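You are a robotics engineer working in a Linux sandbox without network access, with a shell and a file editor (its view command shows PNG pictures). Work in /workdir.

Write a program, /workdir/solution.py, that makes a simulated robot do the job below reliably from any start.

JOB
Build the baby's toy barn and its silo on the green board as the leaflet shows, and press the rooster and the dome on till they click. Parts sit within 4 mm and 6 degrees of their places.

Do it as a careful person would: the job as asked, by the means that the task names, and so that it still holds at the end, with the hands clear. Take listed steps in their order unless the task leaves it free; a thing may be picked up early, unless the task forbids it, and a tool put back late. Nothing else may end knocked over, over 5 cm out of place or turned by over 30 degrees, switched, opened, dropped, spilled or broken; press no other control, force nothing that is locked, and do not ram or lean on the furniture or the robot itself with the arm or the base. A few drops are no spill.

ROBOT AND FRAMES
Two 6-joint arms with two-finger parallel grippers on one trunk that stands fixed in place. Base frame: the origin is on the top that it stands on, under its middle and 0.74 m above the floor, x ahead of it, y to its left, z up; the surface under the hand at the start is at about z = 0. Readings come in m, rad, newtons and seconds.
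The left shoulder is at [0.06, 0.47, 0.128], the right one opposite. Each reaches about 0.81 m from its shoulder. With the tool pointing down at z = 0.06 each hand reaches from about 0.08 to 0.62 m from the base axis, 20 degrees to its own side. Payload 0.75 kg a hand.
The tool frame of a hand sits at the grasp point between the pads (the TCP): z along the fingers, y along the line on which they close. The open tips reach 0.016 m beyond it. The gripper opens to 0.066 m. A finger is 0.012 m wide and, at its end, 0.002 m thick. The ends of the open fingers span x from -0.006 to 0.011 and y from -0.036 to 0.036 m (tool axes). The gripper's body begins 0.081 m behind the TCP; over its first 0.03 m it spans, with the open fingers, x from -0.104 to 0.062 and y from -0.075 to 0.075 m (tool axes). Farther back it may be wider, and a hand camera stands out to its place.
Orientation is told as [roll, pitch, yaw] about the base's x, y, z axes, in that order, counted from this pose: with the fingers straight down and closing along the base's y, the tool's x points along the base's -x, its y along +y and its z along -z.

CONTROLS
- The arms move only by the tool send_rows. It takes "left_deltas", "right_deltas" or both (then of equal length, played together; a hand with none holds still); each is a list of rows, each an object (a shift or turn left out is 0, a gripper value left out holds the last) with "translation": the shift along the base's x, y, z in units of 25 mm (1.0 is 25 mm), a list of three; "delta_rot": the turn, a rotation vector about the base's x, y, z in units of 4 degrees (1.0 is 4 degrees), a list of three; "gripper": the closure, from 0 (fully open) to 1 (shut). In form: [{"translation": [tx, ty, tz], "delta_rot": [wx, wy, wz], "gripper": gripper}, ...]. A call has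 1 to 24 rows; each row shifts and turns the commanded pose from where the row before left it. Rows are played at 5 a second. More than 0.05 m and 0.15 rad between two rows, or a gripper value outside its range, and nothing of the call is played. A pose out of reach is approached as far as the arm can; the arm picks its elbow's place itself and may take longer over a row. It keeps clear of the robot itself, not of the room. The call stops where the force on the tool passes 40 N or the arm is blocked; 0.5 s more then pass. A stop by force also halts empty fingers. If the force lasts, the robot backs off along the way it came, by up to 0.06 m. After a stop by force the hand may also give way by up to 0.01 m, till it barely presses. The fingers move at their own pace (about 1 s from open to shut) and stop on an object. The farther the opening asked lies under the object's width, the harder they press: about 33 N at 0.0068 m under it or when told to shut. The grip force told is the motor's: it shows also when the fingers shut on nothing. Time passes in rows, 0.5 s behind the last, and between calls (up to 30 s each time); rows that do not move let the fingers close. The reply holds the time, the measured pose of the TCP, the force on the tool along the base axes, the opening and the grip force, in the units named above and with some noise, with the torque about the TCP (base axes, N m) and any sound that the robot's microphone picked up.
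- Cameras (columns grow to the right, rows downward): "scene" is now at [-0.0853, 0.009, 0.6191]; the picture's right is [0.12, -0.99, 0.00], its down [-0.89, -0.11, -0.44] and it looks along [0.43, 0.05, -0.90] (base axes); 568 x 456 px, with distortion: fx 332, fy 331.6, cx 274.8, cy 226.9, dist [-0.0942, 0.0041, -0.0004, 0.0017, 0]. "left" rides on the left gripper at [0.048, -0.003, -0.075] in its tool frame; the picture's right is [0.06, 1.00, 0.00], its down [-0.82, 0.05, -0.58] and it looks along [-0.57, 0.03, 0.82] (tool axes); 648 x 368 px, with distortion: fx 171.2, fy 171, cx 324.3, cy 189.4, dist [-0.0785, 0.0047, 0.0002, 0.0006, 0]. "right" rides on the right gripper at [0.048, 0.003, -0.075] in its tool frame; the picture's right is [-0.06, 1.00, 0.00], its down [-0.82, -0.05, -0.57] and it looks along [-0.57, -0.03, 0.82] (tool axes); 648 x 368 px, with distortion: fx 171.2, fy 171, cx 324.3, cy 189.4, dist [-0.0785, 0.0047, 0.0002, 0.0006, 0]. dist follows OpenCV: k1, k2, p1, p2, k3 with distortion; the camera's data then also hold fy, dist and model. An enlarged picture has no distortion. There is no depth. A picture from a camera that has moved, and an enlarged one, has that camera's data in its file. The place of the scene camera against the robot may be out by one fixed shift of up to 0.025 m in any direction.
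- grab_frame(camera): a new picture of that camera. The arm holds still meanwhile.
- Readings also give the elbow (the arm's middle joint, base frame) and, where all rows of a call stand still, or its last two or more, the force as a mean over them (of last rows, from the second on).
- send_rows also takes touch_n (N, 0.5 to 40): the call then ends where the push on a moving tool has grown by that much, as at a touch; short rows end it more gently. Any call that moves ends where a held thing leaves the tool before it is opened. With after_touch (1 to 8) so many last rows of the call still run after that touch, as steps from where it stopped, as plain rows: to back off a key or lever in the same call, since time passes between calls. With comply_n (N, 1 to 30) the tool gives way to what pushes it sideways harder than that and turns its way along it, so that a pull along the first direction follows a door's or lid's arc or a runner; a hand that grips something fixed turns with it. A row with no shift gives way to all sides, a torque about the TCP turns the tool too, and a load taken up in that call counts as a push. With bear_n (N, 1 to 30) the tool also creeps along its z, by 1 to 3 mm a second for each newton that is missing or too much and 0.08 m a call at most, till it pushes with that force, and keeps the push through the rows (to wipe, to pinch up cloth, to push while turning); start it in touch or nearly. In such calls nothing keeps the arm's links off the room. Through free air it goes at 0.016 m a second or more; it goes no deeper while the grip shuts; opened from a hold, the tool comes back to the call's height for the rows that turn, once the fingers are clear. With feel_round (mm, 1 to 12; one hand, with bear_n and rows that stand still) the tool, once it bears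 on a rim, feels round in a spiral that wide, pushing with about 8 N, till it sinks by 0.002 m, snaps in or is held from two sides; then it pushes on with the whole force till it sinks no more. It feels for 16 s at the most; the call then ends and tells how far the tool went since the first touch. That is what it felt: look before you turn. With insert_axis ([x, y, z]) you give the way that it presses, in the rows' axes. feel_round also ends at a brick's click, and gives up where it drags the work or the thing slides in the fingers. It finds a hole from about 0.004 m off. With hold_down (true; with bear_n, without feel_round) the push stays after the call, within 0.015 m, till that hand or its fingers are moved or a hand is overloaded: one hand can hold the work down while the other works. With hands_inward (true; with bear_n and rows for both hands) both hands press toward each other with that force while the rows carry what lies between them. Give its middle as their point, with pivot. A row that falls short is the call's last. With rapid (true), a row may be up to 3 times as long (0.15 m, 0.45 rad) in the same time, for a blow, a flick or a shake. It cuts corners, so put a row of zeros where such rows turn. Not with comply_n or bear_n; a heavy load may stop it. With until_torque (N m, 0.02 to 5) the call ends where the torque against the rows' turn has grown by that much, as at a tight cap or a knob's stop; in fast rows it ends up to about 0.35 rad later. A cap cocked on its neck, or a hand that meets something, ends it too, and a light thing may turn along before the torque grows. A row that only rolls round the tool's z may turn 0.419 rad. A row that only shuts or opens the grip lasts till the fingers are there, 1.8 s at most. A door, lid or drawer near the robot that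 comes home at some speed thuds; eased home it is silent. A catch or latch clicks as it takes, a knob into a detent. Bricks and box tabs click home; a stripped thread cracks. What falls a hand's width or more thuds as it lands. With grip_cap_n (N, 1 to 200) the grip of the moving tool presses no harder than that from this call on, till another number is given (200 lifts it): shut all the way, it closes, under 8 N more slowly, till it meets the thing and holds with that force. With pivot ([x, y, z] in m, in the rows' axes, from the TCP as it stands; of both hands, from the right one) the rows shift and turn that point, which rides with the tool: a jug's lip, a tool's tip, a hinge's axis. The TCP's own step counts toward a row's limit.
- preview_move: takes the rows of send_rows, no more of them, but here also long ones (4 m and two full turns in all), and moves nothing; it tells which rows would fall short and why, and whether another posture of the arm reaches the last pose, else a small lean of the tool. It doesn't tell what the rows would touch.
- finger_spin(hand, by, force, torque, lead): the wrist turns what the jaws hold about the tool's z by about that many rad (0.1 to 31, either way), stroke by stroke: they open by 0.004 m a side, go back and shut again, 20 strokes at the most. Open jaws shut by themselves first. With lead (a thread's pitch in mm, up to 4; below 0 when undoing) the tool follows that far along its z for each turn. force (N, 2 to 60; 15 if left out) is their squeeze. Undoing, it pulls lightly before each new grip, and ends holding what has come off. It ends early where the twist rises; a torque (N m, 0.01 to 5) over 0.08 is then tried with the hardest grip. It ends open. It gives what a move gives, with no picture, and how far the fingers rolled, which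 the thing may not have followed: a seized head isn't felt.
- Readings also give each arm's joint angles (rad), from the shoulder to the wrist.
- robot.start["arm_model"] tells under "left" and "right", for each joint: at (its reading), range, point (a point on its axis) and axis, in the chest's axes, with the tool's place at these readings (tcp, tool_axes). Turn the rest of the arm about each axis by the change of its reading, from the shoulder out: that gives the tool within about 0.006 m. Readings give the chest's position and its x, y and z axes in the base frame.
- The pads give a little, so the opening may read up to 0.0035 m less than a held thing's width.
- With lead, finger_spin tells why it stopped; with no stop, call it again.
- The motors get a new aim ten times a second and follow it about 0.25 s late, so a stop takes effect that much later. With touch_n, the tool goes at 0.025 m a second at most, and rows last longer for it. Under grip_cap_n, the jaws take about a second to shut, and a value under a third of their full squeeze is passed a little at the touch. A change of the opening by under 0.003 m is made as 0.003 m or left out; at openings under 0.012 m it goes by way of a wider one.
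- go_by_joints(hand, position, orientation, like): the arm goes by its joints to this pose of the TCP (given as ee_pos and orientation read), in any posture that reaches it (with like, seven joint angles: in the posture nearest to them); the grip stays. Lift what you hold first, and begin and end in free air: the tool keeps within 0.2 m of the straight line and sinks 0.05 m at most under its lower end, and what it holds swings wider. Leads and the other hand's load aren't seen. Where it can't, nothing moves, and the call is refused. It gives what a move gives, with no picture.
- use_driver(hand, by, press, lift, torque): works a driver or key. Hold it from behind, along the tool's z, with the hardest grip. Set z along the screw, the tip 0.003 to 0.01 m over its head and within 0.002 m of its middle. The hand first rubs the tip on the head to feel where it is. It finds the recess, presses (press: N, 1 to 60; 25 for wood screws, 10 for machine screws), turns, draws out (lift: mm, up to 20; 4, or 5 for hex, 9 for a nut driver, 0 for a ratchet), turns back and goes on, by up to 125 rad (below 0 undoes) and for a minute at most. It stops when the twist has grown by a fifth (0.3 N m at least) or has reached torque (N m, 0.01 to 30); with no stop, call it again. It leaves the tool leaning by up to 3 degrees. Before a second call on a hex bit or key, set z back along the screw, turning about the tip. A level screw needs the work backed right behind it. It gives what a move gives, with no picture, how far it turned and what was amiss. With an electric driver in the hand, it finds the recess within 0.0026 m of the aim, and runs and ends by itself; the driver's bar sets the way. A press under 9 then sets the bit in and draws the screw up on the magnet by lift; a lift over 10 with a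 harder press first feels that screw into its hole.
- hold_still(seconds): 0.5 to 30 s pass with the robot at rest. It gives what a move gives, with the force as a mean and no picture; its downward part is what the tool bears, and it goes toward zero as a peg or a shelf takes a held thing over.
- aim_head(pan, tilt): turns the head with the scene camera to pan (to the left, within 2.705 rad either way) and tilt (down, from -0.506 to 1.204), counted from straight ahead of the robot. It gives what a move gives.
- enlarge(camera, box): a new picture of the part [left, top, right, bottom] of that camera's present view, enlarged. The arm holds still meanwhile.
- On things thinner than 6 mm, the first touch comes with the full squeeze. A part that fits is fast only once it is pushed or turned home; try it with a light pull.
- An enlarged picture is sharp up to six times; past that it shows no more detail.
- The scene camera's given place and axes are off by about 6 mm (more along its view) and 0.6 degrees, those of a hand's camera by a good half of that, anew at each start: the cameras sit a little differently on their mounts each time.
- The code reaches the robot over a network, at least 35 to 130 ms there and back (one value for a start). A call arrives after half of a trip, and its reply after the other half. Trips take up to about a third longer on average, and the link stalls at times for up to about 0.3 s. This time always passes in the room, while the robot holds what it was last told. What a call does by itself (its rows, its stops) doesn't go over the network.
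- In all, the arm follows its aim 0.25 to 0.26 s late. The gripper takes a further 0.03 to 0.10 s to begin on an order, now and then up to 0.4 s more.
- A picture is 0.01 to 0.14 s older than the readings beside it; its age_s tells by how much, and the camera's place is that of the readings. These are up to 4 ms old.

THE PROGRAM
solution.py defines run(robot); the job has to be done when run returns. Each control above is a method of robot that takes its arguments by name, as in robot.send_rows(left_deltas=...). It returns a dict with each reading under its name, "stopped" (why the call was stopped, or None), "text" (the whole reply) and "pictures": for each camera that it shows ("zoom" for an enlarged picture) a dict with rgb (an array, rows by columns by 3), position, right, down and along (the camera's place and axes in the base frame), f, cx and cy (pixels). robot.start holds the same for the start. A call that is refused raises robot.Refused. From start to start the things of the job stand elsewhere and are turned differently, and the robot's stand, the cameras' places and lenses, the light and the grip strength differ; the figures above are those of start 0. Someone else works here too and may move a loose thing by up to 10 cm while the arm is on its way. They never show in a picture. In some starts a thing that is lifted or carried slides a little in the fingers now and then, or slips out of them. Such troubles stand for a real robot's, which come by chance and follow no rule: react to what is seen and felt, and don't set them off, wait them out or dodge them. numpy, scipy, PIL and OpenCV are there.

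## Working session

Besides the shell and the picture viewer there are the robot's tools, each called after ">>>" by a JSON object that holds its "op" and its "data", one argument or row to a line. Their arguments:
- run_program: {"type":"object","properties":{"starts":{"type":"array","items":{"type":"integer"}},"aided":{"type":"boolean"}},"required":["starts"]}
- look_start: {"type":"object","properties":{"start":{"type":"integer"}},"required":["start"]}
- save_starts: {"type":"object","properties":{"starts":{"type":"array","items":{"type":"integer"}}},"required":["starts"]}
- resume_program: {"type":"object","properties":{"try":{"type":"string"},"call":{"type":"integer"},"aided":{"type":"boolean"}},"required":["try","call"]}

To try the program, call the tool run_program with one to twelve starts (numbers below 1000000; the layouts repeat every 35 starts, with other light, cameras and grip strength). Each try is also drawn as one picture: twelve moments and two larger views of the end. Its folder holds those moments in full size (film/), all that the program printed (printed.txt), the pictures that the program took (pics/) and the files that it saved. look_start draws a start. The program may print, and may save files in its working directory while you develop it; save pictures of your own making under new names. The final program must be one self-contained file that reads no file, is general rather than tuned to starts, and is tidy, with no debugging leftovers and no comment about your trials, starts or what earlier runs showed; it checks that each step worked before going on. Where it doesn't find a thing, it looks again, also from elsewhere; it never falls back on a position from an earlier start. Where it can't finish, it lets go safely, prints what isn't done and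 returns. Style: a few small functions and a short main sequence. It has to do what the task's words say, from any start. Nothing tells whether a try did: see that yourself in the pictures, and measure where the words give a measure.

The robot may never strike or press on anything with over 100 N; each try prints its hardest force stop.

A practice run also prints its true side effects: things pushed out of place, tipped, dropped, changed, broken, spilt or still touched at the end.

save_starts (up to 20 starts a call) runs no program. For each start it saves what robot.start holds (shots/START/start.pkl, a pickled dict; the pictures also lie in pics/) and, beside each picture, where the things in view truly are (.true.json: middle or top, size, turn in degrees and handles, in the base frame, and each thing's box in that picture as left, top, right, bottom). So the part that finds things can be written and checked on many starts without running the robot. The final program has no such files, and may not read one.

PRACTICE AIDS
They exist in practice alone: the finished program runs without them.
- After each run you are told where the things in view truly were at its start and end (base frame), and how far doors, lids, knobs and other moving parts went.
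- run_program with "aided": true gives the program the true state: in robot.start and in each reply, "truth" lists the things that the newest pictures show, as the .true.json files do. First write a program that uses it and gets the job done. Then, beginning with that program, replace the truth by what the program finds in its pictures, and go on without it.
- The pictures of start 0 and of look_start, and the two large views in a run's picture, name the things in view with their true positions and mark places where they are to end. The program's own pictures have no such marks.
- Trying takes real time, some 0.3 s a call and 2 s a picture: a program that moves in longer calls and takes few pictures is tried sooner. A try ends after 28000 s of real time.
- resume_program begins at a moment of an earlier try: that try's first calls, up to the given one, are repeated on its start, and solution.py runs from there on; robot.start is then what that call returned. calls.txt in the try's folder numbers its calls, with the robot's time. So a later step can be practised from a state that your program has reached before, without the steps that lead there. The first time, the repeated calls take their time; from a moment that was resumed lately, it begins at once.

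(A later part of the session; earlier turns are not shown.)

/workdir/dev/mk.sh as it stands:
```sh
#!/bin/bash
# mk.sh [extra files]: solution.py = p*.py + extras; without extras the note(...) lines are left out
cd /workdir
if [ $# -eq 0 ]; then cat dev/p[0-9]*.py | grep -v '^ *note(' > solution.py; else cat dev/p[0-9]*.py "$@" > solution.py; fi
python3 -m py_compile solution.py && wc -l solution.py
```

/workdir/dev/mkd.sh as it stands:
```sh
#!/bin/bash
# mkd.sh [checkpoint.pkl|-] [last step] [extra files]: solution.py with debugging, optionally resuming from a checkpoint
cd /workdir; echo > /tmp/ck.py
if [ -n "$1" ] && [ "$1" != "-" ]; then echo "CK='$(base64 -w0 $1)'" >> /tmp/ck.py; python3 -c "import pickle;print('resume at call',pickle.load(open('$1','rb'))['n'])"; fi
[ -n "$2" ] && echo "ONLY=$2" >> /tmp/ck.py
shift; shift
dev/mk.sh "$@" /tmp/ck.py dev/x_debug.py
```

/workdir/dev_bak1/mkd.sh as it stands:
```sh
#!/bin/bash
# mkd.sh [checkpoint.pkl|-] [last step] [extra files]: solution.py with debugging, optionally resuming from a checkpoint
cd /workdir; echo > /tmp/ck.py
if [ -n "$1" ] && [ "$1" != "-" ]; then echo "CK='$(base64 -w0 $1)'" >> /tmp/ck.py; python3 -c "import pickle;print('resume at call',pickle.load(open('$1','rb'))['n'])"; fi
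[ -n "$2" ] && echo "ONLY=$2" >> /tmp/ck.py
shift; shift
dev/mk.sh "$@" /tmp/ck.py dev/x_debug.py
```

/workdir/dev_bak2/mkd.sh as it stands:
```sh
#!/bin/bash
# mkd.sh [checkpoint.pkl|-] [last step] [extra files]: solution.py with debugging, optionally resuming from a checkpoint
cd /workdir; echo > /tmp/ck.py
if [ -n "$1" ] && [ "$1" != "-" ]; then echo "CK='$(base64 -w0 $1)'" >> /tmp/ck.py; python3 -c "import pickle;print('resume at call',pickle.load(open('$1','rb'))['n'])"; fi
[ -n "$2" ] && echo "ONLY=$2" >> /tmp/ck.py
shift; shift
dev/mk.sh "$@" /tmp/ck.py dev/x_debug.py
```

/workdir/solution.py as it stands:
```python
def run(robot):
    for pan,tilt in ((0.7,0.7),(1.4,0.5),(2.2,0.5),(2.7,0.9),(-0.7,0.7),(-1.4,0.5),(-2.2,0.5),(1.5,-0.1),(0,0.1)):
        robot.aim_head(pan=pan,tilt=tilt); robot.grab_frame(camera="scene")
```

```bash
cd /workdir; cat dev/p7_job.py
```

```text
# ---------------------------------------------------------------- taking and passing parts

def on_top(shift, angle):
    """The covariance of a thing that may have been pushed over the table (mm, degrees)."""
    return spread((shift, shift, 0.3), (0.1, 0.1, angle))


def sight(bench, arm, part, doubt):
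    """Looks at a part that the hand is near. It has to be where it was, give or take the doubt (mm, degrees)."""
    if part.parent is None:
        loose = {part: spread((doubt, doubt, doubt / 2), (doubt / 4, doubt / 4, doubt))}
    elif part.parent in bench.things:
        loose = {part.parent: spread((doubt, doubt, 1), (0.3, 0.3, doubt / 2)), part: spread(1, 1.5)}
    else:
        loose = {part: spread(doubt / 4, doubt / 8) + bench.other(arm).in_grip(doubt / 3)[part]}
    views = bench.look(arm, loose, corners_of(loose, 3 * doubt))
    if not bench.shows(views, part) or bench.denies(views, list(loose)[0]):
        raise Mishap(f"the {part.name} is not where it was")


def approach(bench, arm, part, grasp, opening):
    """Brings the fingers to a pose on a part, by sight."""
    bench.travel(arm, arm.joints_for(part.world @ grasp @ pose(-BACK * Z)), opening)
    sight(bench, arm, part, 4)
    arm.slide(part.world @ grasp @ pose(-BACK / 2 * Z))
    sight(bench, arm, part, 1.5)
    arm.slide(part.world @ grasp, 8 * MM)
    arm.settle(part.world @ grasp, arm.hand, (1, 1, 1.2), 1.5, 8)


def grip(bench, arm, part, grasp, width):
    """Closes a hand on a part, which may be in the other hand."""
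    approach(bench, arm, part, grasp, ajar(width))
    arm.grip(0)
    if not -4 * MM < arm.width - width < 2.5 * MM:
        raise Mishap(f"the {part.name} was not gripped well")
    slip = gap(inverse(part.world @ grasp) @ arm.hand.T, np.eye(4))
    part.parent, part.T = arm.hand, inverse(grasp @ moved(np.eye(4), slip * [1, 0, 1, 0, 1, 0]))
    arm.held, arm.pinch = part, arm.width


def release(arm):
    """Opens the fingers and draws the hand back along them."""
    arm.held = None
    arm.grip(ajar(arm.width))
    arm.slide(arm.hand.T @ pose(-BACK * Z))


def check_grip(bench, arm):
    """Sees how a part sits in the fingers."""
    if abs(arm.width - arm.pinch) > 3 * MM:
        raise Mishap(f"the {arm.held.name} has left the fingers")
    bench.look(arm, arm.in_grip(1.5), corners_of([arm.held], 15))


def lift(bench, arm):
    """Raises the held part till it is free of what it stood in."""
    heights = np.arange(LIFTS[-1], 0.14, 10 * MM)
    room = clearance(carry(raised(arm.held.world, heights), arm.held.shape.edges[:, :3]), 0, bench.but(arm.held))
    arm.slide(raised(arm.hand.T, heights[np.argmax(room > 8 * MM)]), 8 * MM)


def best_turn(bench, arm, goal):
    """Of the turns in which the held part looks as at the goal, the least awkward: how much so, and the turn."""
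    part = arm.held
    grasps = goal @ KINDS[part.name].turns @ inverse(part.T)
    costs = strain(arm, visit(grasps, entry_heights(part, goal)), arm.pinch, bench.but(part))
    return costs.min(), KINDS[part.name].turns[costs.argmin()]


def choose_hand(bench, giver, goal):
    """Passes the held part to the other hand if that one can better take it to the goal. Gives who holds it."""
    part, taker, direct = giver.held, bench.other(giver), best_turn(bench, giver, goal)[0]
    if direct < DETOUR + 1 or not KINDS[part.name].passes:
        return giver
    cost, *way = best_handover(part, giver, [(0, inverse(part.T), giver.pinch)], taker, goal, bench.but(part))
    note('HANDOVER direct %.1f pass %.1f' % (direct, cost))
    if direct <= cost + DETOUR:
        return giver
    bench.travel(giver, giver.joints_for(way[1] @ inverse(part.T)))
    check_grip(bench, giver)
    grip(bench, taker, part, *way[2:])
    release(giver)
    bench.go_home(giver)
    check_grip(bench, taker)
    return taker


def set_down(bench, arm, wish=None):
    """Stands the held part on the table: where it is wished, if the hand can, or else on a free spot."""
    part = arm.held
    spots = ([] if wish is None else [wish]) + [spot @ rest for rest in [np.eye(4)] + resting_poses(part)[::9]
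                                                for spot in free_spots(part, bench.but(part))[:12]]
    spot = next((spot for spot in spots if np.isfinite(best_turn(bench, arm, spot)[0])), None)
    if spot is None:
        raise Unfinished(f"there is no spot for the {part.name}")
    spot = spot @ best_turn(bench, arm, spot)[1]
    bench.travel(arm, arm.joints_for(arm.grasp_for(part, raised(spot, HOVER))))
    check_grip(bench, arm)
    arm.slide(arm.grasp_for(part, raised(spot, GAP)), 6 * MM)
    arm.settle(raised(spot, -MM), part, (3, 3, 1.2), 1, 8)
    part.parent, part.T = None, raised(part.world, spot[2, 3] - part.place[2])
    release(arm)


def fetch(bench, parts, goal):
    """Gets one of these parts into a hand that can take it to the goal."""
    for _ in range(4):
        arm, spot = next((arm for arm in bench.arms if arm.held), None), None
        if arm is None:
            leg = min((best_way(bench.arms, part, goal, bench.but(part)) for part in parts), key=price)
            note('LEG', leg.part.name, leg.arm.name, 'cost %.1f' % leg.cost, 'spot', leg.spot is not None, 'axis', leg.grasp[:3, 2], leg.grasp[:3, 3] * 1000)
            if np.isinf(leg.cost):
                raise Unfinished(f"neither arm can get at the {leg.part.name}")
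            arm, spot = leg.arm, leg.spot
            bench.go_home(bench.other(arm))
            grip(bench, arm, leg.part, leg.grasp, leg.width)
            lift(bench, arm)
        check_grip(bench, arm)
        if arm.held in parts:
            arm = choose_hand(bench, arm, goal if spot is None else spot)
            if spot is None and np.isfinite(best_turn(bench, arm, goal)[0]):
                return arm
        set_down(bench, arm, spot)
    raise Mishap(f"no hand got a good hold of the {parts[0].name}")


# ---------------------------------------------------------------- fitting parts

def watch(bench, arm, seats, place):
    """Looks at the held part, at the place that it goes to and at the loose parts there."""
    part, loose = arm.held, {bench.board: on_top(1, 0.4), **arm.in_grip(0.7)}
    loose.update({seat: play(seat, seat.world, (0.3, 0.3, 0.1), 0.7) for seat in seats})
    views = bench.look(arm, loose, np.vstack([corners_of([part] + seats), place + box((-35,) * 3, (35,) * 3) * MM]))
    if bench.denies(views, part) or bench.denies(views, bench.board):
        raise Mishap(f"the board or the {part.name} is not where it was")


def arrive(bench, arm, goal):
    """Brings the held part over its goal, and the other hand's camera beside it."""
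    part = arm.held
    bench.travel(arm, arm.joints_for(arm.grasp_for(part, raised(goal.world, entry_heights(part, goal.world)[-1]))))
    bench.stand_by(arm, visit(arm.grasp_for(part, goal.world), entry_heights(part, goal.world)))
    views = bench.look(arm, {bench.board: on_top(3, 1), **arm.in_grip(1.5)}, corners_of([bench.board, part]))
    if not bench.shows(views, bench.board) or not bench.shows(views, part):
        raise Mishap(f"the board or the {part.name} is not where it was")
    if np.isinf(best_turn(bench, arm, goal.world)[0]):
        raise Mishap(f"the {part.name} has slid too far in the fingers")


def enter(bench, arm, tip, mouth, seats, shift, depth):
    """Brings a frame on the held part over a mouth, this exactly (mm), and lowers it in; misses are tried anew."""
    shift = np.array(shift)
    for aside in np.array([(0, 0), (0, 0), (0, 1), (0, -1), (1, 0), (-1, 0)]):
        for checks in range(5):
            aim = mouth.world @ pose(np.r_[aside, 0] * np.minimum(3 * shift, 1.3) * MM)
            above = arm.arc(arm.joints_for(arm.grasp_for(tip, aim)), GAP)
            hover = arm.pose_at(above) @ inverse(arm.hand.T) @ tip.world
            miss = abs(gap(inverse(hover) @ tip.world, np.eye(4)))
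            note('   miss', gap(inverse(hover) @ tip.world, np.eye(4)))
            if checks and (miss[:3] < [1.5, 1.5, 2] * shift * MM).all() and miss[3:].max() < 3 * DEG:
                break
            if miss[:3].max() > GAP or miss[3:].max() > 3 * DEG:
                arm.slide(arm.grasp_for(tip, hover), 6 * MM)
            arm.settle(hover, tip, shift, (1.5, 1.5, 0.6))
            watch(bench, arm, seats, mouth.place)
        arm.sink(tip.place[2] - mouth.place[2] + depth * MM)
        watch(bench, arm, seats, mouth.place)
        note('   sunk', gap(inverse(mouth.world) @ tip.world, np.eye(4)), 'F', arm.force)
        if tip.place[2] < mouth.place[2] - 2.5 * MM:
            return
        arm.slide(raised(arm.hand.T, 12 * MM), 6 * MM)
    raise Mishap(f"the {arm.held.name} did not go in")


def lower(bench, arm, goal, seats):
    """Slides the held part down to its place, correcting its way by sight."""
    part, height, stalls = arm.held, np.inf, 0
    while stalls < 4 and np.linalg.norm((part.place - goal.place)[:2]) < 6 * MM:
        before, height = height, part.place[2] - goal.place[2]
        stalls += before - height < MM
        note('   lower', gap(inverse(goal.world) @ part.world, np.eye(4)), 'F', arm.force)
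        if height < (1.5 + 0.6 * stalls) * MM:
            return
        arm.slide(arm.grasp_for(part, raised(goal.world, height - 30 * MM if height > 36 * MM else -MM)), 5 * MM)
        watch(bench, arm, seats, goal.place)
    raise Mishap(f"the {part.name} sticks on its way down")


def press(arm, frame, most):
    """Presses straight down with a frame on the hand, harder and harder, till it clicks or gives way."""
    seat = aim = frame.world
    for force in range(3, most + 1, 3):
        if arm.clicked or arm.force[2] > most or frame.place[2] < seat[2, 3] - 5 * MM:
            break
        aim = raised(pose(0.4 * (seat - frame.world)[:3, 3] * [1, 1, 0]) @ aim, frame.place[2] - aim[2, 3])
        arm.push(frame, aim, force)
        note('   push', force, gap(inverse(seat) @ frame.world, np.eye(4)), 'F', arm.force)
    arm.push(frame, raised(seat, frame.place[2] - seat[2, 3]), 0)


def groove(post, goal):
    """The top of that groove of a post which faces a wall's place, turned like that place."""
    tops = carry(post.world, ring(5.2, 99, 4) * MM)
    mouth = Frame(pose(min(tops, key=lambda top: np.linalg.norm(top - goal.place)), goal.world[:3, :3]))
    mouth.attach(post)
    return mouth


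def fit_wall(bench, arm, goal):
    """Tips a wall so that one lower corner goes into its groove first, then the other; then slides it down."""
    wall = arm.held
    half = np.vstack(wall.shape.corners)[:, 0].max()
    side = np.sign((inverse(wall.world) @ arm.camera.world)[0, 3])
    posts = [min(bench.placed("post"), key=lambda post: np.linalg.norm(post.place - carry(goal.world, end * half * X)))
             for end in (side, -side)]
    tipped = about(Y, side * 6 * MM / half)
    for post, end, room, depth in zip(posts, (side, -side), (2.3, 1.0), (7, 8)):
        mouth = groove(post, goal)
        mouth.T = mouth.T @ pose(-end * room * MM * X) @ tipped
        enter(bench, arm, Frame(pose(end * half * X), wall), mouth, posts, (0.8, 0.22, 1.5), depth)
    arm.slide(arm.grasp_for(wall, raised(goal.world, 66 * MM)), 4 * MM)
    lower(bench, arm, goal, posts)


def fit_part(bench, arm, goal):
    """Puts the held part into its socket or over its peg, and presses it if it is one that clicks."""
    part, seats = arm.held, [] if goal.parent is bench.board else [goal.parent]
    enter(bench, arm, part, Frame(pose(entry_depth(part, goal.world) * Z), goal), seats, (0.5, 0.5, 1.5), 7)
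    lower(bench, arm, goal, seats)
    if part.name in BUTTONS:
        press(arm, part, 30)


def press_home(bench, part):
    """Presses a part that lies loosely in its place, with the edge of the shut fingertips."""
    (x, z), turns = BUTTONS[part.name], about(Z, np.arange(0, 360, 20 if part.name == "dome" else 180) * DEG)
    ways = []
    for arm, lean in itertools.product(bench.arms, range(-48, 49, 12)):
        edge = np.array([2.5 - 4.5 * np.sign(lean), 0, 16]) * MM
        touches = pose(np.array([x, 0, z]) * MM) @ turns @ about(Z, 90 * DEG) @ about(Y, lean * DEG) @ DOWN @ pose(-edge)
        costs = strain(arm, visit(part.world @ touches, LIFTS[:1]), 0, bench.but(part)) + (lean / 30) ** 2
        ways.append((costs.min(), arm, touches[costs.argmin()], edge))
    cost, arm, touch, edge = min(ways, key=lambda way: way[0])
    if np.isinf(cost):
        raise Unfinished(f"neither arm can press the {part.name}")
    bench.go_home(bench.other(arm))
    approach(bench, arm, part, raised(touch, MM), 0)
    press(arm, Frame(pose(edge), arm.hand), 42)
    arm.slide(arm.hand.T @ pose(-BACK * Z))
    return arm


# ---------------------------------------------------------------- the job

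# The leaflet's steps: each part with its place (mm) and its turn (degrees) on the board.
STEPS = [("post", (x, y, 8), 0) for x, y in SOCKETS] + [
    ("window wall", (-40, 48, 22), 0), ("end wall", (-110, 0, 22), 90), ("end wall", (30, 0, 22), 90),
    ("door wall", (-40, -48, 22), 0), ("roof", (-40, 0, 101), 0), ("rooster", (-40, 0, 187), 0),
    ("drum", (100, 0, 22), 0), ("drum", (100, 0, 70), 0), ("dome", (100, 0, 118), 0)]
BUTTONS = {"rooster": (-2.5, 33.7), "dome": (0, 34)}        # where (x, z) to press the parts that click


def goal_of(bench, step):
    """The frame of a step's place. The rooster's rides on the roof, the others on the board."""
    name, place, yaw = step
    goal = Frame(pose(np.array(place) * MM) @ about(Z, yaw * DEG), bench.board)
    for roof in bench.placed("roof") if name == "rooster" else ():
        goal.world = pose(carry(roof.world, 86 * MM * Z), goal.world[:3, :3])
        goal.attach(roof)
    return goal


def sits(part, goal):
    """Whether a part is within 4 mm, at its foot and at its top, and within 6 degrees of its place."""
    axis = np.outer([0, np.vstack(part.shape.corners)[:, 2].max()], Z)
    off = np.linalg.norm(carry(part.world, axis) - carry(goal.world, axis), axis=1).max()
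    askew = min(np.linalg.norm(gap(T, part.world)[3:]) for T in goal.world @ KINDS[part.name].turns)
    return off < 4 * MM and (askew < 6 * DEG or part.name in ("drum", "dome"))


def seated(bench, step):
    """The part that sits in a step's place, if any."""
    return next((part for part in bench.placed(step[0]) if sits(part, goal_of(bench, step))), None)


def undone(bench):
    return [step for step in STEPS if (step[0] not in bench.clicked if step[0] in BUTTONS else not seated(bench, step))]


def place(bench, step):
    """Fetches a step's part, fits it and lets go of it. Gives the arm and the part."""
    goal, used = goal_of(bench, step), [seated(bench, other) for other in STEPS]
    arm = fetch(bench, [thing for thing in bench.but(*used) if thing.name == step[0]], goal.world)
    part, goal.T = arm.held, goal.T @ best_turn(bench, arm, goal.world)[1]
    arrive(bench, arm, goal)
    try:
        (fit_wall if "wall" in part.name else fit_part)(bench, arm, goal)
    except Mishap:
        if not arm.clicked:
            raise
    part.attach(goal.parent)
    if part.name in BUTTONS:
        part.world = goal.world
    release(arm)
    return arm, part


def build(bench, step):
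    """Does one step, and sees that the part sits in its place and has clicked if it should."""
    part = seated(bench, step)
    for arm in bench.arms:
        arm.clicked = False
    try:
        arm, part = (press_home(bench, part), part) if part else place(bench, step)
    finally:
        bench.clicked.update(step[0] for arm in bench.arms if arm.clicked)
    views = bench.look(arm, {bench.board: on_top(1, 0.4), part: spread(1.5, 1.5)}, corners_of([part], 30))
    note('PLACED', part.name, gap(inverse(goal_of(bench, step).world) @ part.world, np.eye(4)))
    if not bench.shows(views, part) or step in undone(bench):
        raise Mishap(f"the {part.name} is not home yet")


def clear_hands(bench):
    """Takes both hands out from among the things, and home."""
    reply = bench.robot.hold_still(seconds=1)
    for arm in bench.arms:
        arm.read(reply)
        if arm.held and abs(arm.width - arm.pinch) > 3 * MM:
            arm.held.attach(None)
            bench.things, bench.lost, arm.held = bench.but(arm.held), bench.lost + [arm.held], None
    for arm in sorted((arm for arm in bench.arms if arm.away), key=lambda arm: bool(arm.held)):
        if arm.held:
            lift(bench, arm)
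        elif clearance(*arm.balls(arm.joints, arm.width), bench.things) < 15 * MM:
            release(arm)
        bench.go_home(arm)


def recover(bench):
    """Brings the hands clear, and sees where everything is."""
    clear_hands(bench)
    for arm in bench.arms:
        arm.sync()
    bench.take_stock()


def prepare(bench):
    """Clears the view, learns the robot's errors and finds the parts."""
    for arm in bench.arms:
        arm.sync()
        arm.follow([arm.arc(arm.joints, 0.1), arm.home], 36 * MM, OPEN)
    bench.find_wall()
    bench.find_board()
    bench.find_leaflet()
    for arm in bench.arms:
        bench.calibrate(arm)
    bench.find([new_group(name) for name in ("stand", "holder", "roof", "drum", "drum", "dome", "rooster")])


def assemble(bench):
    """Does the steps in their order. After a mishap, and at the end, it takes stock and goes on from there."""
    for attempt in range(20):
        try:
            if attempt:
                recover(bench)
                if not undone(bench):
                    return
            while undone(bench):
                build(bench, undone(bench)[0])
        except Mishap as mishap:
            print("Mishap:", mishap)
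    raise Unfinished("too many mishaps")


def let_go(bench):
    """Sets down what the hands still hold, and takes them clear."""
    try:
        clear_hands(bench)
        for arm in bench.arms:
            if arm.held:
                set_down(bench, arm)
                bench.go_home(arm)
    except (Unfinished, Mishap, bench.robot.Refused) as reason:
        print("The hands could not be cleared:", reason)


def run(robot):
    bench = Bench(robot)
    try:
        prepare(bench)
        assemble(bench)
        print("Done: the barn and its silo stand, and the rooster and the dome have clicked.")
    except (Unfinished, Mishap, robot.Refused) as reason:
        print("Stopped:", reason)
        let_go(bench)
        print("Not done:", ", ".join(step[0] for step in (undone(bench) if bench.board else STEPS)))
```

```bash
cd /workdir; dev/mkd.sh; python3 -m pyflakes solution.py 2>/dev/null | head; nproc; free -g | head -2; df -h /workdir | tail -1
```

```text
1892 solution.py
2
               total        used        free      shared  buff/cache   available
Mem:               3           0           3           0           0           3
/dev/vda        252G  2.5G   79G   4% /
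```

>>> {"op": "run_program", "data": {
  "starts": [1,2,4,9],
  "aided": true
}}

```text
start 1: the program ran to its end; ended at 1374 s after 970 calls; force stops 0; side effects: none; picture: runs/020_start1/film.png
truly, at the start (base frame, m): barn board middle [0.304, -0.158, 0.065], turned 171.0 degrees; window wall middle [0.309, 0.152, 0.05], turned -85.0 degrees; end wall middle [0.259, 0.148, 0.05], turned -85.0 degrees; end wall middle [0.209, 0.144, 0.05], turned -85.0 degrees; door wall middle [0.159, 0.139, 0.05], turned -85.0 degrees; corner post middle [0.204, 0.302, 0.055], turned -66.0 degrees; corner post middle [0.256, 0.325, 0.055], turned -66.0 degrees; corner post middle [0.307, 0.347, 0.055], turned -66.0 degrees; corner post middle [0.358, 0.37, 0.055], turned -66.0 degrees; barn roof middle [0.38, -0.392, 0.049], turned -94.0 degrees; silo drum middle [0.22, -0.004, 0.024], turned -130.0 degrees; silo drum middle [0.179, -0.388, 0.024], turned -167.0 degrees; rooster vane middle [0.213, -0.494, 0.006], turned -166.0 degrees; silo dome middle [0.555, -0.472, 0.017], turned 41.0 degrees; slotted stand middle [0.234, 0.146, 0.011], turned -85.0 degrees; farm animals box middle [0.725, -0.57, 0.07], turned -97.0 degrees
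truly, at the end (base frame, m): barn board middle [0.304, -0.158, 0.065], turned 171.0 degrees; window wall middle [0.336, -0.212, 0.064], turned 171.0 degrees; end wall middle [0.274, -0.153, 0.064], turned -99.0 degrees; end wall middle [0.413, -0.175, 0.064], turned -99.0 degrees; door wall middle [0.352, -0.117, 0.064], turned 171.0 degrees; corner post middle [0.421, -0.128, 0.058], turned 171.0 degrees; corner post middle [0.267, -0.201, 0.058], turned -99.0 degrees; corner post middle [0.406, -0.223, 0.058], turned 170.0 degrees; corner post middle [0.282, -0.106, 0.058], turned 81.0 degrees; barn roof middle [0.345, -0.164, 0.149], turned -9.0 degrees; silo drum middle [0.22, -0.004, 0.024], turned -130.0 degrees; silo drum middle [0.179, -0.388, 0.024], turned -167.0 degrees; rooster vane middle [0.213, -0.494, 0.006], turned -166.0 degrees; silo dome middle [0.555, -0.472, 0.017], turned 41.0 degrees; post holder middle [0.28, 0.338, 0.01], turned -67.0 degrees
Mishap: the left arm has no clear way
Mishap: the rooster was not gripped well
Mishap: the right arm was stopped: stopped in row 13 (right hand): the arm was blocked (arm near the robot's body); the commanded pose is now the measured one
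Mishap: the rooster was not gripped well
Mishap: the right arm was stopped: stopped in row 13 (right hand): the arm was blocked (arm near the robot's body); the commanded pose is now the measured one
Mishap: the rooster was not gripped well
Mishap: the right arm was stopped: stopped in row 4 (right hand): the arm was blocked (hand on the robot's body); the commanded pose is now the measured one
Mishap: the rooster was not gripped well
Mishap: the right arm was stopped: stopped in row 12 (right hand): the arm was blocked (arm near the robot's body); the commanded pose is now the measured one
Mishap: the rooster was not gripped well
Mishap: the right arm was stopped: stopped in row 12 (right hand): the arm was blocked (arm near the robot's body); the commanded pose is now the measured one
Mishap: the rooster was not gripped well
Mishap: the right arm was stopped: stopped in row 12 (right hand): the arm was blocked (arm near the robot's body); the commanded pose is now the measured one
Mishap: the rooster was not gripped well
Mishap: the rooster was not gripped well
Mishap: the right arm was stopped: stopped in row 12 (right hand): the arm was blocked (arm near the robot's body); the commanded pose is now the measured one
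Mishap: the rooster was not gripped well
Mishap: the right arm was stopped: stopped in row 3 (right hand): the arm was blocked (hand on the robot's body); the commanded pose is now the measured one
Mishap: the rooster was not gripped well
Mishap: the right arm was stopped: stopped in row 12 (right hand): the arm was blocked (arm near the robot's body); the commanded pose is now the measured one
Stopped: too many mishaps
Not done: rooster, drum, drum, dome

start 2: the program ran to its end; ended at 1008 s after 859 calls; force stops 0; side effects: none; picture: runs/020_start2/film.png
truly, at the start (base frame, m): barn board middle [0.263, -0.017, 0.065], turned 179.0 degrees; window wall middle [0.453, 0.163, 0.05], turned -93.0 degrees; end wall middle [0.403, 0.166, 0.05], turned -93.0 degrees; end wall middle [0.353, 0.168, 0.05], turned -93.0 degrees; door wall middle [0.303, 0.171, 0.05], turned -93.0 degrees; corner post middle [0.292, 0.38, 0.055], turned -108.0 degrees; corner post middle [0.345, 0.362, 0.055], turned -108.0 degrees; corner post middle [0.398, 0.345, 0.055], turned -108.0 degrees; corner post middle [0.451, 0.327, 0.055], turned -108.0 degrees; barn roof middle [0.443, -0.378, 0.049], turned -133.0 degrees; silo drum middle [0.195, -0.268, 0.024], turned 41.0 degrees; silo drum middle [0.268, -0.489, 0.024], turned 158.0 degrees; rooster vane middle [0.363, -0.164, 0.006], turned 119.0 degrees; silo dome middle [0.351, -0.579, 0.017], turned -95.0 degrees; slotted stand middle [0.378, 0.167, 0.011], turned -93.0 degrees; post holder middle [0.372, 0.353, 0.01], turned -108.0 degrees
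truly, at the end (base frame, m): barn board middle [0.263, -0.018, 0.065], turned 179.0 degrees; window wall middle [0.304, -0.066, 0.064], turned -1.0 degrees; end wall middle [0.234, -0.018, 0.064], turned -91.0 degrees; end wall middle [0.374, -0.019, 0.064], turned -91.0 degrees; door wall middle [0.304, 0.03, 0.064], turned -1.0 degrees; corner post middle [0.234, 0.031, 0.058], turned -1.0 degrees; corner post middle [0.233, -0.066, 0.058], turned 89.0 degrees; corner post middle [0.374, 0.03, 0.058], turned -1.0 degrees; corner post middle [0.373, -0.067, 0.058], turned -1.0 degrees; barn roof middle [0.304, -0.018, 0.149], turned 179.0 degrees; silo drum middle [0.163, -0.016, 0.046], turned 19.0 degrees; silo drum middle [0.164, -0.017, 0.094], turned 95.0 degrees; rooster vane middle [0.306, -0.018, 0.214], turned 179.0 degrees; silo dome middle [0.163, -0.017, 0.135], turned 104.0 degrees; post holder middle [0.37, 0.354, 0.01], turned -108.0 degrees
Mishap: the right arm was stopped: stopped in row 7 (right hand): the held thing left the tool; the commanded pose is now the measured one
Mishap: the left arm has no clear way
Mishap: the left arm has no clear way
Mishap: the left arm has no clear way
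Done: the barn and its silo stand, and the rooster and the dome have clicked.

start 4: the program ran to its end; ended at 946 s after 819 calls; force stops 0; side effects: none; picture: runs/020_start4/film.png
truly, at the start (base frame, m): barn board middle [0.296, -0.036, 0.065], turned 2.0 degrees; window wall middle [0.278, 0.246, 0.05], turned -65.0 degrees; end wall middle [0.232, 0.225, 0.05], turned -65.0 degrees; end wall middle [0.187, 0.204, 0.05], turned -65.0 degrees; door wall middle [0.142, 0.183, 0.05], turned -65.0 degrees; corner post middle [0.391, 0.412, 0.055], turned -121.0 degrees; corner post middle [0.439, 0.384, 0.055], turned -121.0 degrees; corner post middle [0.488, 0.355, 0.055], turned -121.0 degrees; corner post middle [0.536, 0.327, 0.055], turned -121.0 degrees; barn roof middle [0.37, -0.239, 0.049], turned -77.0 degrees; silo drum middle [0.2, -0.194, 0.024], turned 22.0 degrees; silo drum middle [0.153, -0.364, 0.024], turned -1.0 degrees; rooster vane middle [0.233, -0.282, 0.006], turned -39.0 degrees; silo dome middle [0.416, -0.443, 0.017], turned -53.0 degrees; slotted stand middle [0.21, 0.214, 0.011], turned -65.0 degrees; post holder middle [0.464, 0.369, 0.01], turned -121.0 degrees
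truly, at the end (base frame, m): barn board middle [0.296, -0.035, 0.065], turned 2.0 degrees; window wall middle [0.254, 0.01, 0.064], turned -177.0 degrees; end wall middle [0.187, -0.04, 0.064], turned -88.0 degrees; end wall middle [0.326, -0.035, 0.064], turned -87.0 degrees; door wall middle [0.259, -0.085, 0.064], turned -178.0 degrees; corner post middle [0.188, -0.088, 0.058], turned -177.0 degrees; corner post middle [0.328, -0.082, 0.058], turned -88.0 degrees; corner post middle [0.184, 0.008, 0.058], turned -178.0 degrees; barn roof middle [0.257, -0.037, 0.149], turned 2.0 degrees; silo drum middle [0.396, -0.032, 0.046], turned 23.0 degrees; silo drum middle [0.396, -0.031, 0.094], turned -72.0 degrees; rooster vane middle [0.255, -0.037, 0.214], turned 3.0 degrees; silo dome middle [0.396, -0.031, 0.135], turned -162.0 degrees; post holder middle [0.463, 0.37, 0.01], turned -120.0 degrees; slotted stand middle [0.21, 0.214, 0.011], turned -65.0 degrees
Done: the barn and its silo stand, and the rooster and the dome have clicked.

start 9: the program ran to its end; ended at 1009 s after 783 calls; force stops 0; side effects: none; picture: runs/020_start9/film.png
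truly, at the start (base frame, m): barn board middle [0.245, -0.035, 0.065], turned 125.0 degrees; window wall middle [0.413, 0.236, 0.05], turned -85.0 degrees; end wall middle [0.363, 0.232, 0.05], turned -85.0 degrees; end wall middle [0.313, 0.227, 0.05], turned -85.0 degrees; door wall middle [0.264, 0.223, 0.05], turned -85.0 degrees; corner post middle [0.244, 0.372, 0.055], turned -74.0 degrees; corner post middle [0.297, 0.387, 0.055], turned -74.0 degrees; corner post middle [0.351, 0.403, 0.055], turned -74.0 degrees; corner post middle [0.405, 0.419, 0.055], turned -74.0 degrees; barn roof middle [0.375, -0.329, 0.049], turned -89.0 degrees; silo drum middle [0.225, -0.269, 0.024], turned 32.0 degrees; silo drum middle [0.232, -0.401, 0.024], turned 179.0 degrees; rooster vane middle [0.488, -0.129, 0.006], turned -13.0 degrees; silo dome middle [0.411, -0.522, 0.017], turned 46.0 degrees; slotted stand middle [0.338, 0.229, 0.011], turned -85.0 degrees; post holder middle [0.324, 0.395, 0.01], turned -74.0 degrees
truly, at the end (base frame, m): barn board middle [0.245, -0.035, 0.065], turned 125.0 degrees; window wall middle [0.229, -0.096, 0.064], turned -55.0 degrees; end wall middle [0.307, -0.125, 0.064], turned -145.0 degrees; end wall middle [0.227, -0.011, 0.064], turned -145.0 degrees; door wall middle [0.307, -0.04, 0.064], turned -55.0 degrees; corner post middle [0.267, 0.017, 0.058], turned 35.0 degrees; corner post middle [0.188, -0.039, 0.058], turned -55.0 degrees; corner post middle [0.347, -0.098, 0.058], turned 35.0 degrees; corner post middle [0.268, -0.153, 0.058], turned 35.0 degrees; barn roof middle [0.268, -0.068, 0.149], turned -55.0 degrees; silo drum middle [0.187, 0.046, 0.046], turned -81.0 degrees; silo drum middle [0.187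, 0.047, 0.094], turned 38.0 degrees; rooster vane middle [0.27, -0.07, 0.214], turned 125.0 degrees; silo dome middle [0.187, 0.046, 0.135], turned -163.0 degrees; post holder middle [0.322, 0.395, 0.01], turned -74.0 degrees; slotted stand middle [0.338, 0.229, 0.011], turned -85.0 degrees
Done: the barn and its silo stand, and the rooster and the dome have clicked.
```

```bash
cd /workdir; grep -nE '====|Mishap|STOP|SOUND|LEG|HAND' runs/020_start1/log.txt | cut -c1-260 | head -60
```

```text
17:==== STEP 1 post call 52 t67
18:LEG post left cost 2.0 spot True axis [ 0.  0. -1.] [ 0.   2.5 86. ]
25:LEG post right cost 0.0 spot False axis [ 0.  0. -1.] [-2.5  0.  86. ]
42:==== STEP 2 post call 108 t156
43:LEG post left cost 3.0 spot False axis [ 0.   0.9 -0.5] [-0.  -2.2 86.2]
60:==== STEP 3 post call 147 t226
61:LEG post left cost 4.5 spot False axis [ 0.7 -0.  -0.7] [-4.6  0.  82.8]
78:==== STEP 4 post call 184 t278
79:LEG post left cost 0.3 spot False axis [-0.4  0.  -0.9] [ 3.9  0.  84.6]
99:==== STEP 5 window wall call 239 t342
100:LEG window wall right cost 3.7 spot False axis [-0.6  0.  -0.8] [ 3.8  0.  71. ]
136:==== STEP 6 end wall call 319 t441
137:LEG end wall right cost 1.8 spot False axis [-0.4  0.  -0.9] [-1.1  0.  73.8]
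167:==== STEP 7 end wall call 377 t512
168:LEG end wall right cost 3.1 spot False axis [-0.4  0.  -0.9] [-1.1  0.  73.8]
195:==== STEP 8 door wall call 435 t590
196:LEG door wall right cost 0.3 spot False axis [-0.4  0.  -0.9] [-1.1  0.  73.8]
197:Mishap: the left arm has no clear way
198:==== RECOVER call 435 t590
199:==== STEP 8 door wall call 451 t614
200:LEG door wall right cost 0.3 spot False axis [-0.4  0.  -0.9] [-1.1  0.  73.8]
231:==== STEP 9 roof call 513 t684
232:LEG roof right cost 0.0 spot False axis [ 0.  0. -1.] [ 2.5  0.  83. ]
250:==== STEP 10 rooster call 550 t731
251:LEG rooster right cost 9.7 spot True axis [-0. -1.  0.] [ 0.  10.9  3.1]
255:Mishap: the rooster was not gripped well
256:==== RECOVER call 568 t778
257:==== STEP 10 rooster call 581 t787
258:LEG rooster right cost 8.8 spot True axis [-0.  -1.  -0.1] [ 0.  11.2  4.7]
259:  STOPPED c582 t806.1 stopped in row 13 (right hand): the arm was blocked (arm near the robot's body); the commanded pose is now the measured one | left_ee_pos: [0.2486, 0.4698, 0.3327] left_contact_force: [0.0, 0.4, 0.3] left_width: 0.0371 left_joint angl
260:Mishap: the right arm was stopped: stopped in row 13 (right hand): the arm was blocked (arm near the robot's body); the commanded pose is now the measured one
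261:==== RECOVER call 582 t806
262:==== STEP 10 rooster call 595 t816
263:LEG rooster right cost 8.8 spot True axis [-0.  -1.  -0.1] [ 0.  11.2  4.7]
267:Mishap: the rooster was not gripped well
268:==== RECOVER call 611 t845
269:==== STEP 10 rooster call 624 t855
270:LEG rooster right cost 8.6 spot True axis [-0.  -1.  -0.1] [ 0.  11.2  4.7]
271:  STOPPED c625 t873.5 stopped in row 13 (right hand): the arm was blocked (arm near the robot's body); the commanded pose is now the measured one | left_ee_pos: [0.2501, 0.466, 0.3324] left_contact_force: [-0.4, -0.5, -0.2] left_width: 0.0371 left_joint an
272:Mishap: the right arm was stopped: stopped in row 13 (right hand): the arm was blocked (arm near the robot's body); the commanded pose is now the measured one
273:==== RECOVER call 625 t874
274:==== STEP 10 rooster call 638 t883
275:LEG rooster right cost 8.7 spot True axis [-0.  -1.  -0.1] [ 0.  11.2  4.7]
279:Mishap: the rooster was not gripped well
280:==== RECOVER call 654 t912
281:==== STEP 10 rooster call 667 t921
282:LEG rooster right cost 8.5 spot True axis [-0.  -1.  -0.1] [ 0.  11.2  4.7]
285:  STOPPED c674 t941.8 stopped in row 4 (right hand): the arm was blocked (hand on the robot's body); the commanded pose is now the measured one | left_ee_pos: [0.2515, 0.4611, 0.3312] left_contact_force: [0.3, 0.6, 0.1] left_width: 0.0371 left_joint angles
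286:Mishap: the right arm was stopped: stopped in row 4 (right hand): the arm was blocked (hand on the robot's body); the commanded pose is now the measured one
287:==== RECOVER call 674 t942
288:==== STEP 10 rooster call 687 t952
289:LEG rooster right cost 8.4 spot True axis [-0.  -1.  -0.1] [ 0.  11.2  4.7]
293:Mishap: the rooster was not gripped well
294:==== RECOVER call 703 t981
295:==== STEP 10 rooster call 716 t991
296:LEG rooster right cost 8.4 spot True axis [-0.  -1.  -0.1] [ 0.  11.2  4.7]
297:  STOPPED c717 t1005.0 stopped in row 12 (right hand): the arm was blocked (arm near the robot's body); the commanded pose is now the measured one | left_ee_pos: [0.2537, 0.4573, 0.3297] left_contact_force: [0.2, -0.5, 1.1] left_width: 0.0371 left_joint an
298:Mishap: the right arm was stopped: stopped in row 12 (right hand): the arm was blocked (arm near the robot's body); the commanded pose is now the measured one
299:==== RECOVER call 717 t1005
300:==== STEP 10 rooster call 730 t1015
```

```bash
cd /workdir; grep -nE '====|Mishap|STOP|SOUND|LEG|HAND|PLACED' runs/020_start2/log.txt | cut -c1-220 | head -70
```

```text
17:==== STEP 1 post call 52 t63
18:LEG post left cost 1.3 spot False axis [ 0.   0.4 -0.9] [-0.  -3.9 84.6]
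34:PLACED post [ 0.   0.4 -0.1  0.1  0.1  0. ]
35:==== STEP 2 post call 92 t104
36:LEG post left cost 0.1 spot False axis [ 0.   0.2 -1. ] [-0.  -3.3 85.4]
55:PLACED post [-0.2  0.4 -0.   0.   0.1  0.1]
56:==== STEP 3 post call 135 t150
57:LEG post left cost 0.3 spot False axis [ 0.   0.2 -1. ] [-0.  -3.3 85.4]
73:PLACED post [-0.1  0.4 -0.1  0.   0.  90.1]
74:==== STEP 4 post call 177 t198
75:LEG post left cost 0.0 spot False axis [ 0.  0. -1.] [ 2.5  0.  86. ]
94:PLACED post [-0.2  0.4  0.  -0.1 -0.1 -0.1]
95:==== STEP 5 window wall call 221 t255
96:LEG window wall left cost 4.6 spot False axis [ 0.6  0.  -0.8] [ 0.3  0.  73.9]
126:PLACED window wall [ -1.   -2.6  -0.4   0.1   1.8 179.9]
127:==== STEP 6 end wall call 289 t327
128:LEG end wall left cost 2.1 spot False axis [ 0.4  0.  -0.9] [ 1.1  0.  73.8]
154:PLACED end wall [ 0.1  1.4 -0.5  0.2 -0.1  0. ]
155:==== STEP 7 end wall call 341 t385
156:LEG end wall left cost 1.1 spot False axis [ 0.2  0.  -1. ] [ 1.8  0.  73.5]
182:PLACED end wall [ 0.4  1.  -0.2 -0.  -0.1  0. ]
183:==== STEP 8 door wall call 398 t445
184:LEG door wall left cost 0.1 spot False axis [ 0.2  0.  -1. ] [ 1.8  0.  73.5]
213:PLACED door wall [  -0.3    0.    -0.6    0.1   -0.6 -179.9]
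214:==== STEP 9 roof call 467 t518
215:LEG roof right cost 0.1 spot False axis [ 0.   0.2 -1. ] [ 0.   0.8 83.3]
220:  STOPPED c480 t537.6 stopped in row 7 (right hand): the held thing left the tool; the commanded pose is now the measured one | left_ee_pos: [0.2546, 0.4712, 0.3316] left_contact_force: [0.8, 0.0, 0.5] left_width: 0.
221:Mishap: the right arm was stopped: stopped in row 7 (right hand): the held thing left the tool; the commanded pose is now the measured one
222:==== RECOVER call 480 t538
224:==== STEP 9 roof call 496 t550
225:LEG roof right cost 0.1 spot False axis [ 0.   0.2 -1. ] [ 0.   0.8 83.3]
230:Mishap: the left arm has no clear way
231:==== RECOVER call 508 t569
232:==== STEP 9 roof call 522 t584
234:Mishap: the left arm has no clear way
235:==== RECOVER call 525 t588
236:==== STEP 9 roof call 539 t603
238:Mishap: the left arm has no clear way
239:==== RECOVER call 542 t607
240:==== STEP 9 roof call 556 t622
253:PLACED roof [ -1.1   0.6  -0.   -0.2   0.2 180. ]
254:==== STEP 10 rooster call 584 t650
255:LEG rooster right cost 8.2 spot False axis [ 0.  -1.   0.2] [-0.  11.3  6.6]
260:HANDOVER direct inf pass inf
263:LEG rooster right cost 7.1 spot False axis [-0. -1.  0.] [ 0.  10.9  3.1]
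268:HANDOVER direct inf pass 2.8
293:  SOUND c665 heard: snap
296:PLACED rooster [-0.1 -0.5  0.6 -0.7 -0.5  1. ]
297:==== STEP 11 drum call 671 t770
298:LEG drum right cost 1.7 spot False axis [ 0.2  0.  -1. ] [ 1.   0.  41.4]
320:PLACED drum [ -0.3  -0.1  -0.   -0.   -0.3 159.9]
321:==== STEP 12 drum call 722 t835
322:LEG drum right cost 0.1 spot False axis [ 0.   0.2 -1. ] [ 0.2  1.  41.4]
346:PLACED drum [ -0.6   0.2   0.1   0.1  -0.1 119.9]
347:==== STEP 13 dome call 780 t911
348:LEG dome right cost 2.7 spot False axis [ 0.  0. -1.] [ 1.9 -1.6 20. ]
377:  SOUND c842 heard: snap
380:PLACED dome [-0.1  0.   0.4 -0.1 -0.  20. ]
381:==== RECOVER call 848 t990
```

```bash
cd /workdir; sed -n '250,260p;282,286p' runs/020_start1/log.txt | cut -c1-900; ls runs/020_start1 | head -20; ls runs/020_start1/film; sed -n 565,570p runs/020_start1/calls.txt | cut -c1-300
```

```text
==== STEP 10 rooster call 550 t731
LEG rooster right cost 9.7 spot True axis [-0. -1.  0.] [ 0.  10.9  3.1]
L115 c555 t764 r hand[-0.3 -1. -1.1 -0.1 0. -0.1] roost[-1.3 2.7 3.2 0.  0.2 0.2]0.77/223,0.94/156
L116 c558 t766 r hand[0.7 0.6 0.4 -0.1 -0.1 -0. ] roost[0.1 0.1 0.1 -0.1 0.  0.2]0.78/223,0.90/165
     settle 8 z-29.1 z-43.3 z-54.0 z-59.9 z-64.4 z-66.3 z-67.8 z-68.8 z-69.3
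Mishap: the rooster was not gripped well
==== RECOVER call 568 t778
==== STEP 10 rooster call 581 t787
LEG rooster right cost 8.8 spot True axis [-0.  -1.  -0.1] [ 0.  11.2  4.7]
  STOPPED c582 t806.1 stopped in row 13 (right hand): the arm was blocked (arm near the robot's body); the commanded pose is now the measured one | left_ee_pos: [0.2486, 0.4698, 0.3327] left_contact_force: [0.0, 0.4, 0.3] left_width: 0.0371 left_joint angles: [-0.002, -0.609, 0.0, 1.766, 0.003, 1.799, 0.003] right_ee_pos: [0.2129, -0.4966, 0.0698] right_contact_force: [-2.2, 0.2, -3.7] right_width: 0.0359 right_joint angles: [0.197, -0.583, 0.0, 2.677, -0.326, 1.068, 1.649] right joints allow a turn about the tool's z of: [1.396, -4.712]
Mishap: the right arm was stopped: stopped in row 13 (right hand): the arm was blocked (arm near the robot's body); the commanded pose is now the measured one
LEG rooster right cost 8.5 spot True axis [-0.  -1.  -0.1] [ 0.  11.2  4.7]
L121 c670 t939 r hand[0.1 -0.2 -0.1 -0.1 -0.2 -0.3] roost[0.1 0.1 0.1 -0. -0.1 0.1]0.77/222,0.87/186
L122 c673 t940 r hand[0.1 0.2 -0.1 -0.  0.1 0.3] roost[0.1 -0. -0. -0. -0.  0.2]0.79/222,0.88/186
  STOPPED c674 t941.8 stopped in row 4 (right hand): the arm was blocked (hand on the robot's body); the commanded pose is now the measured one | left_ee_pos: [0.2515, 0.4611, 0.3312] left_contact_force: [0.3, 0.6, 0.1] left_width: 0.0371 left_joint angles: [0.016, -0.616, 0.0, 1.778, 0.031, 1.773, 0.028] right_ee_pos: [0.2042, -0.5017, 0.0692] right_contact_force: [1.5, -1.1, -2.1] right_width: 0.0359 right_joint angles: [0.188, -0.593, 0.0, 2.688, -0.332, 1.101, 1.695] right joints allow a turn about the tool's z of: [1.222, -2.269]
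Mishap: the right arm was stopped: stopped in row 4 (right hand): the arm was blocked (hand on the robot's body); the commanded pose is now the measured one
L002.pkl
L003.pkl
L004.pkl
L005.pkl
L006.pkl
L007.pkl
L008.pkl
L009.pkl
L017.pkl
L018.pkl
L019.pkl
L020.pkl
L021.pkl
L022.pkl
L023.pkl
L024.pkl
L025.pkl
L026.pkl
L027.pkl
L028.pkl
00_0s.png
01_37s.png
02_80s.png
03_154s.png
04_226s.png
05_320s.png
06_448s.png
07_620s.png
08_811s.png
09_1005s.png
10_1204s.png
11_1374s.png
565 774.1 s send_rows
566 775.1 s send_rows
567 776.1 s send_rows
568 777.8 s send_rows
569 779.4 s hold_still
570 782.6 s send_rows
```

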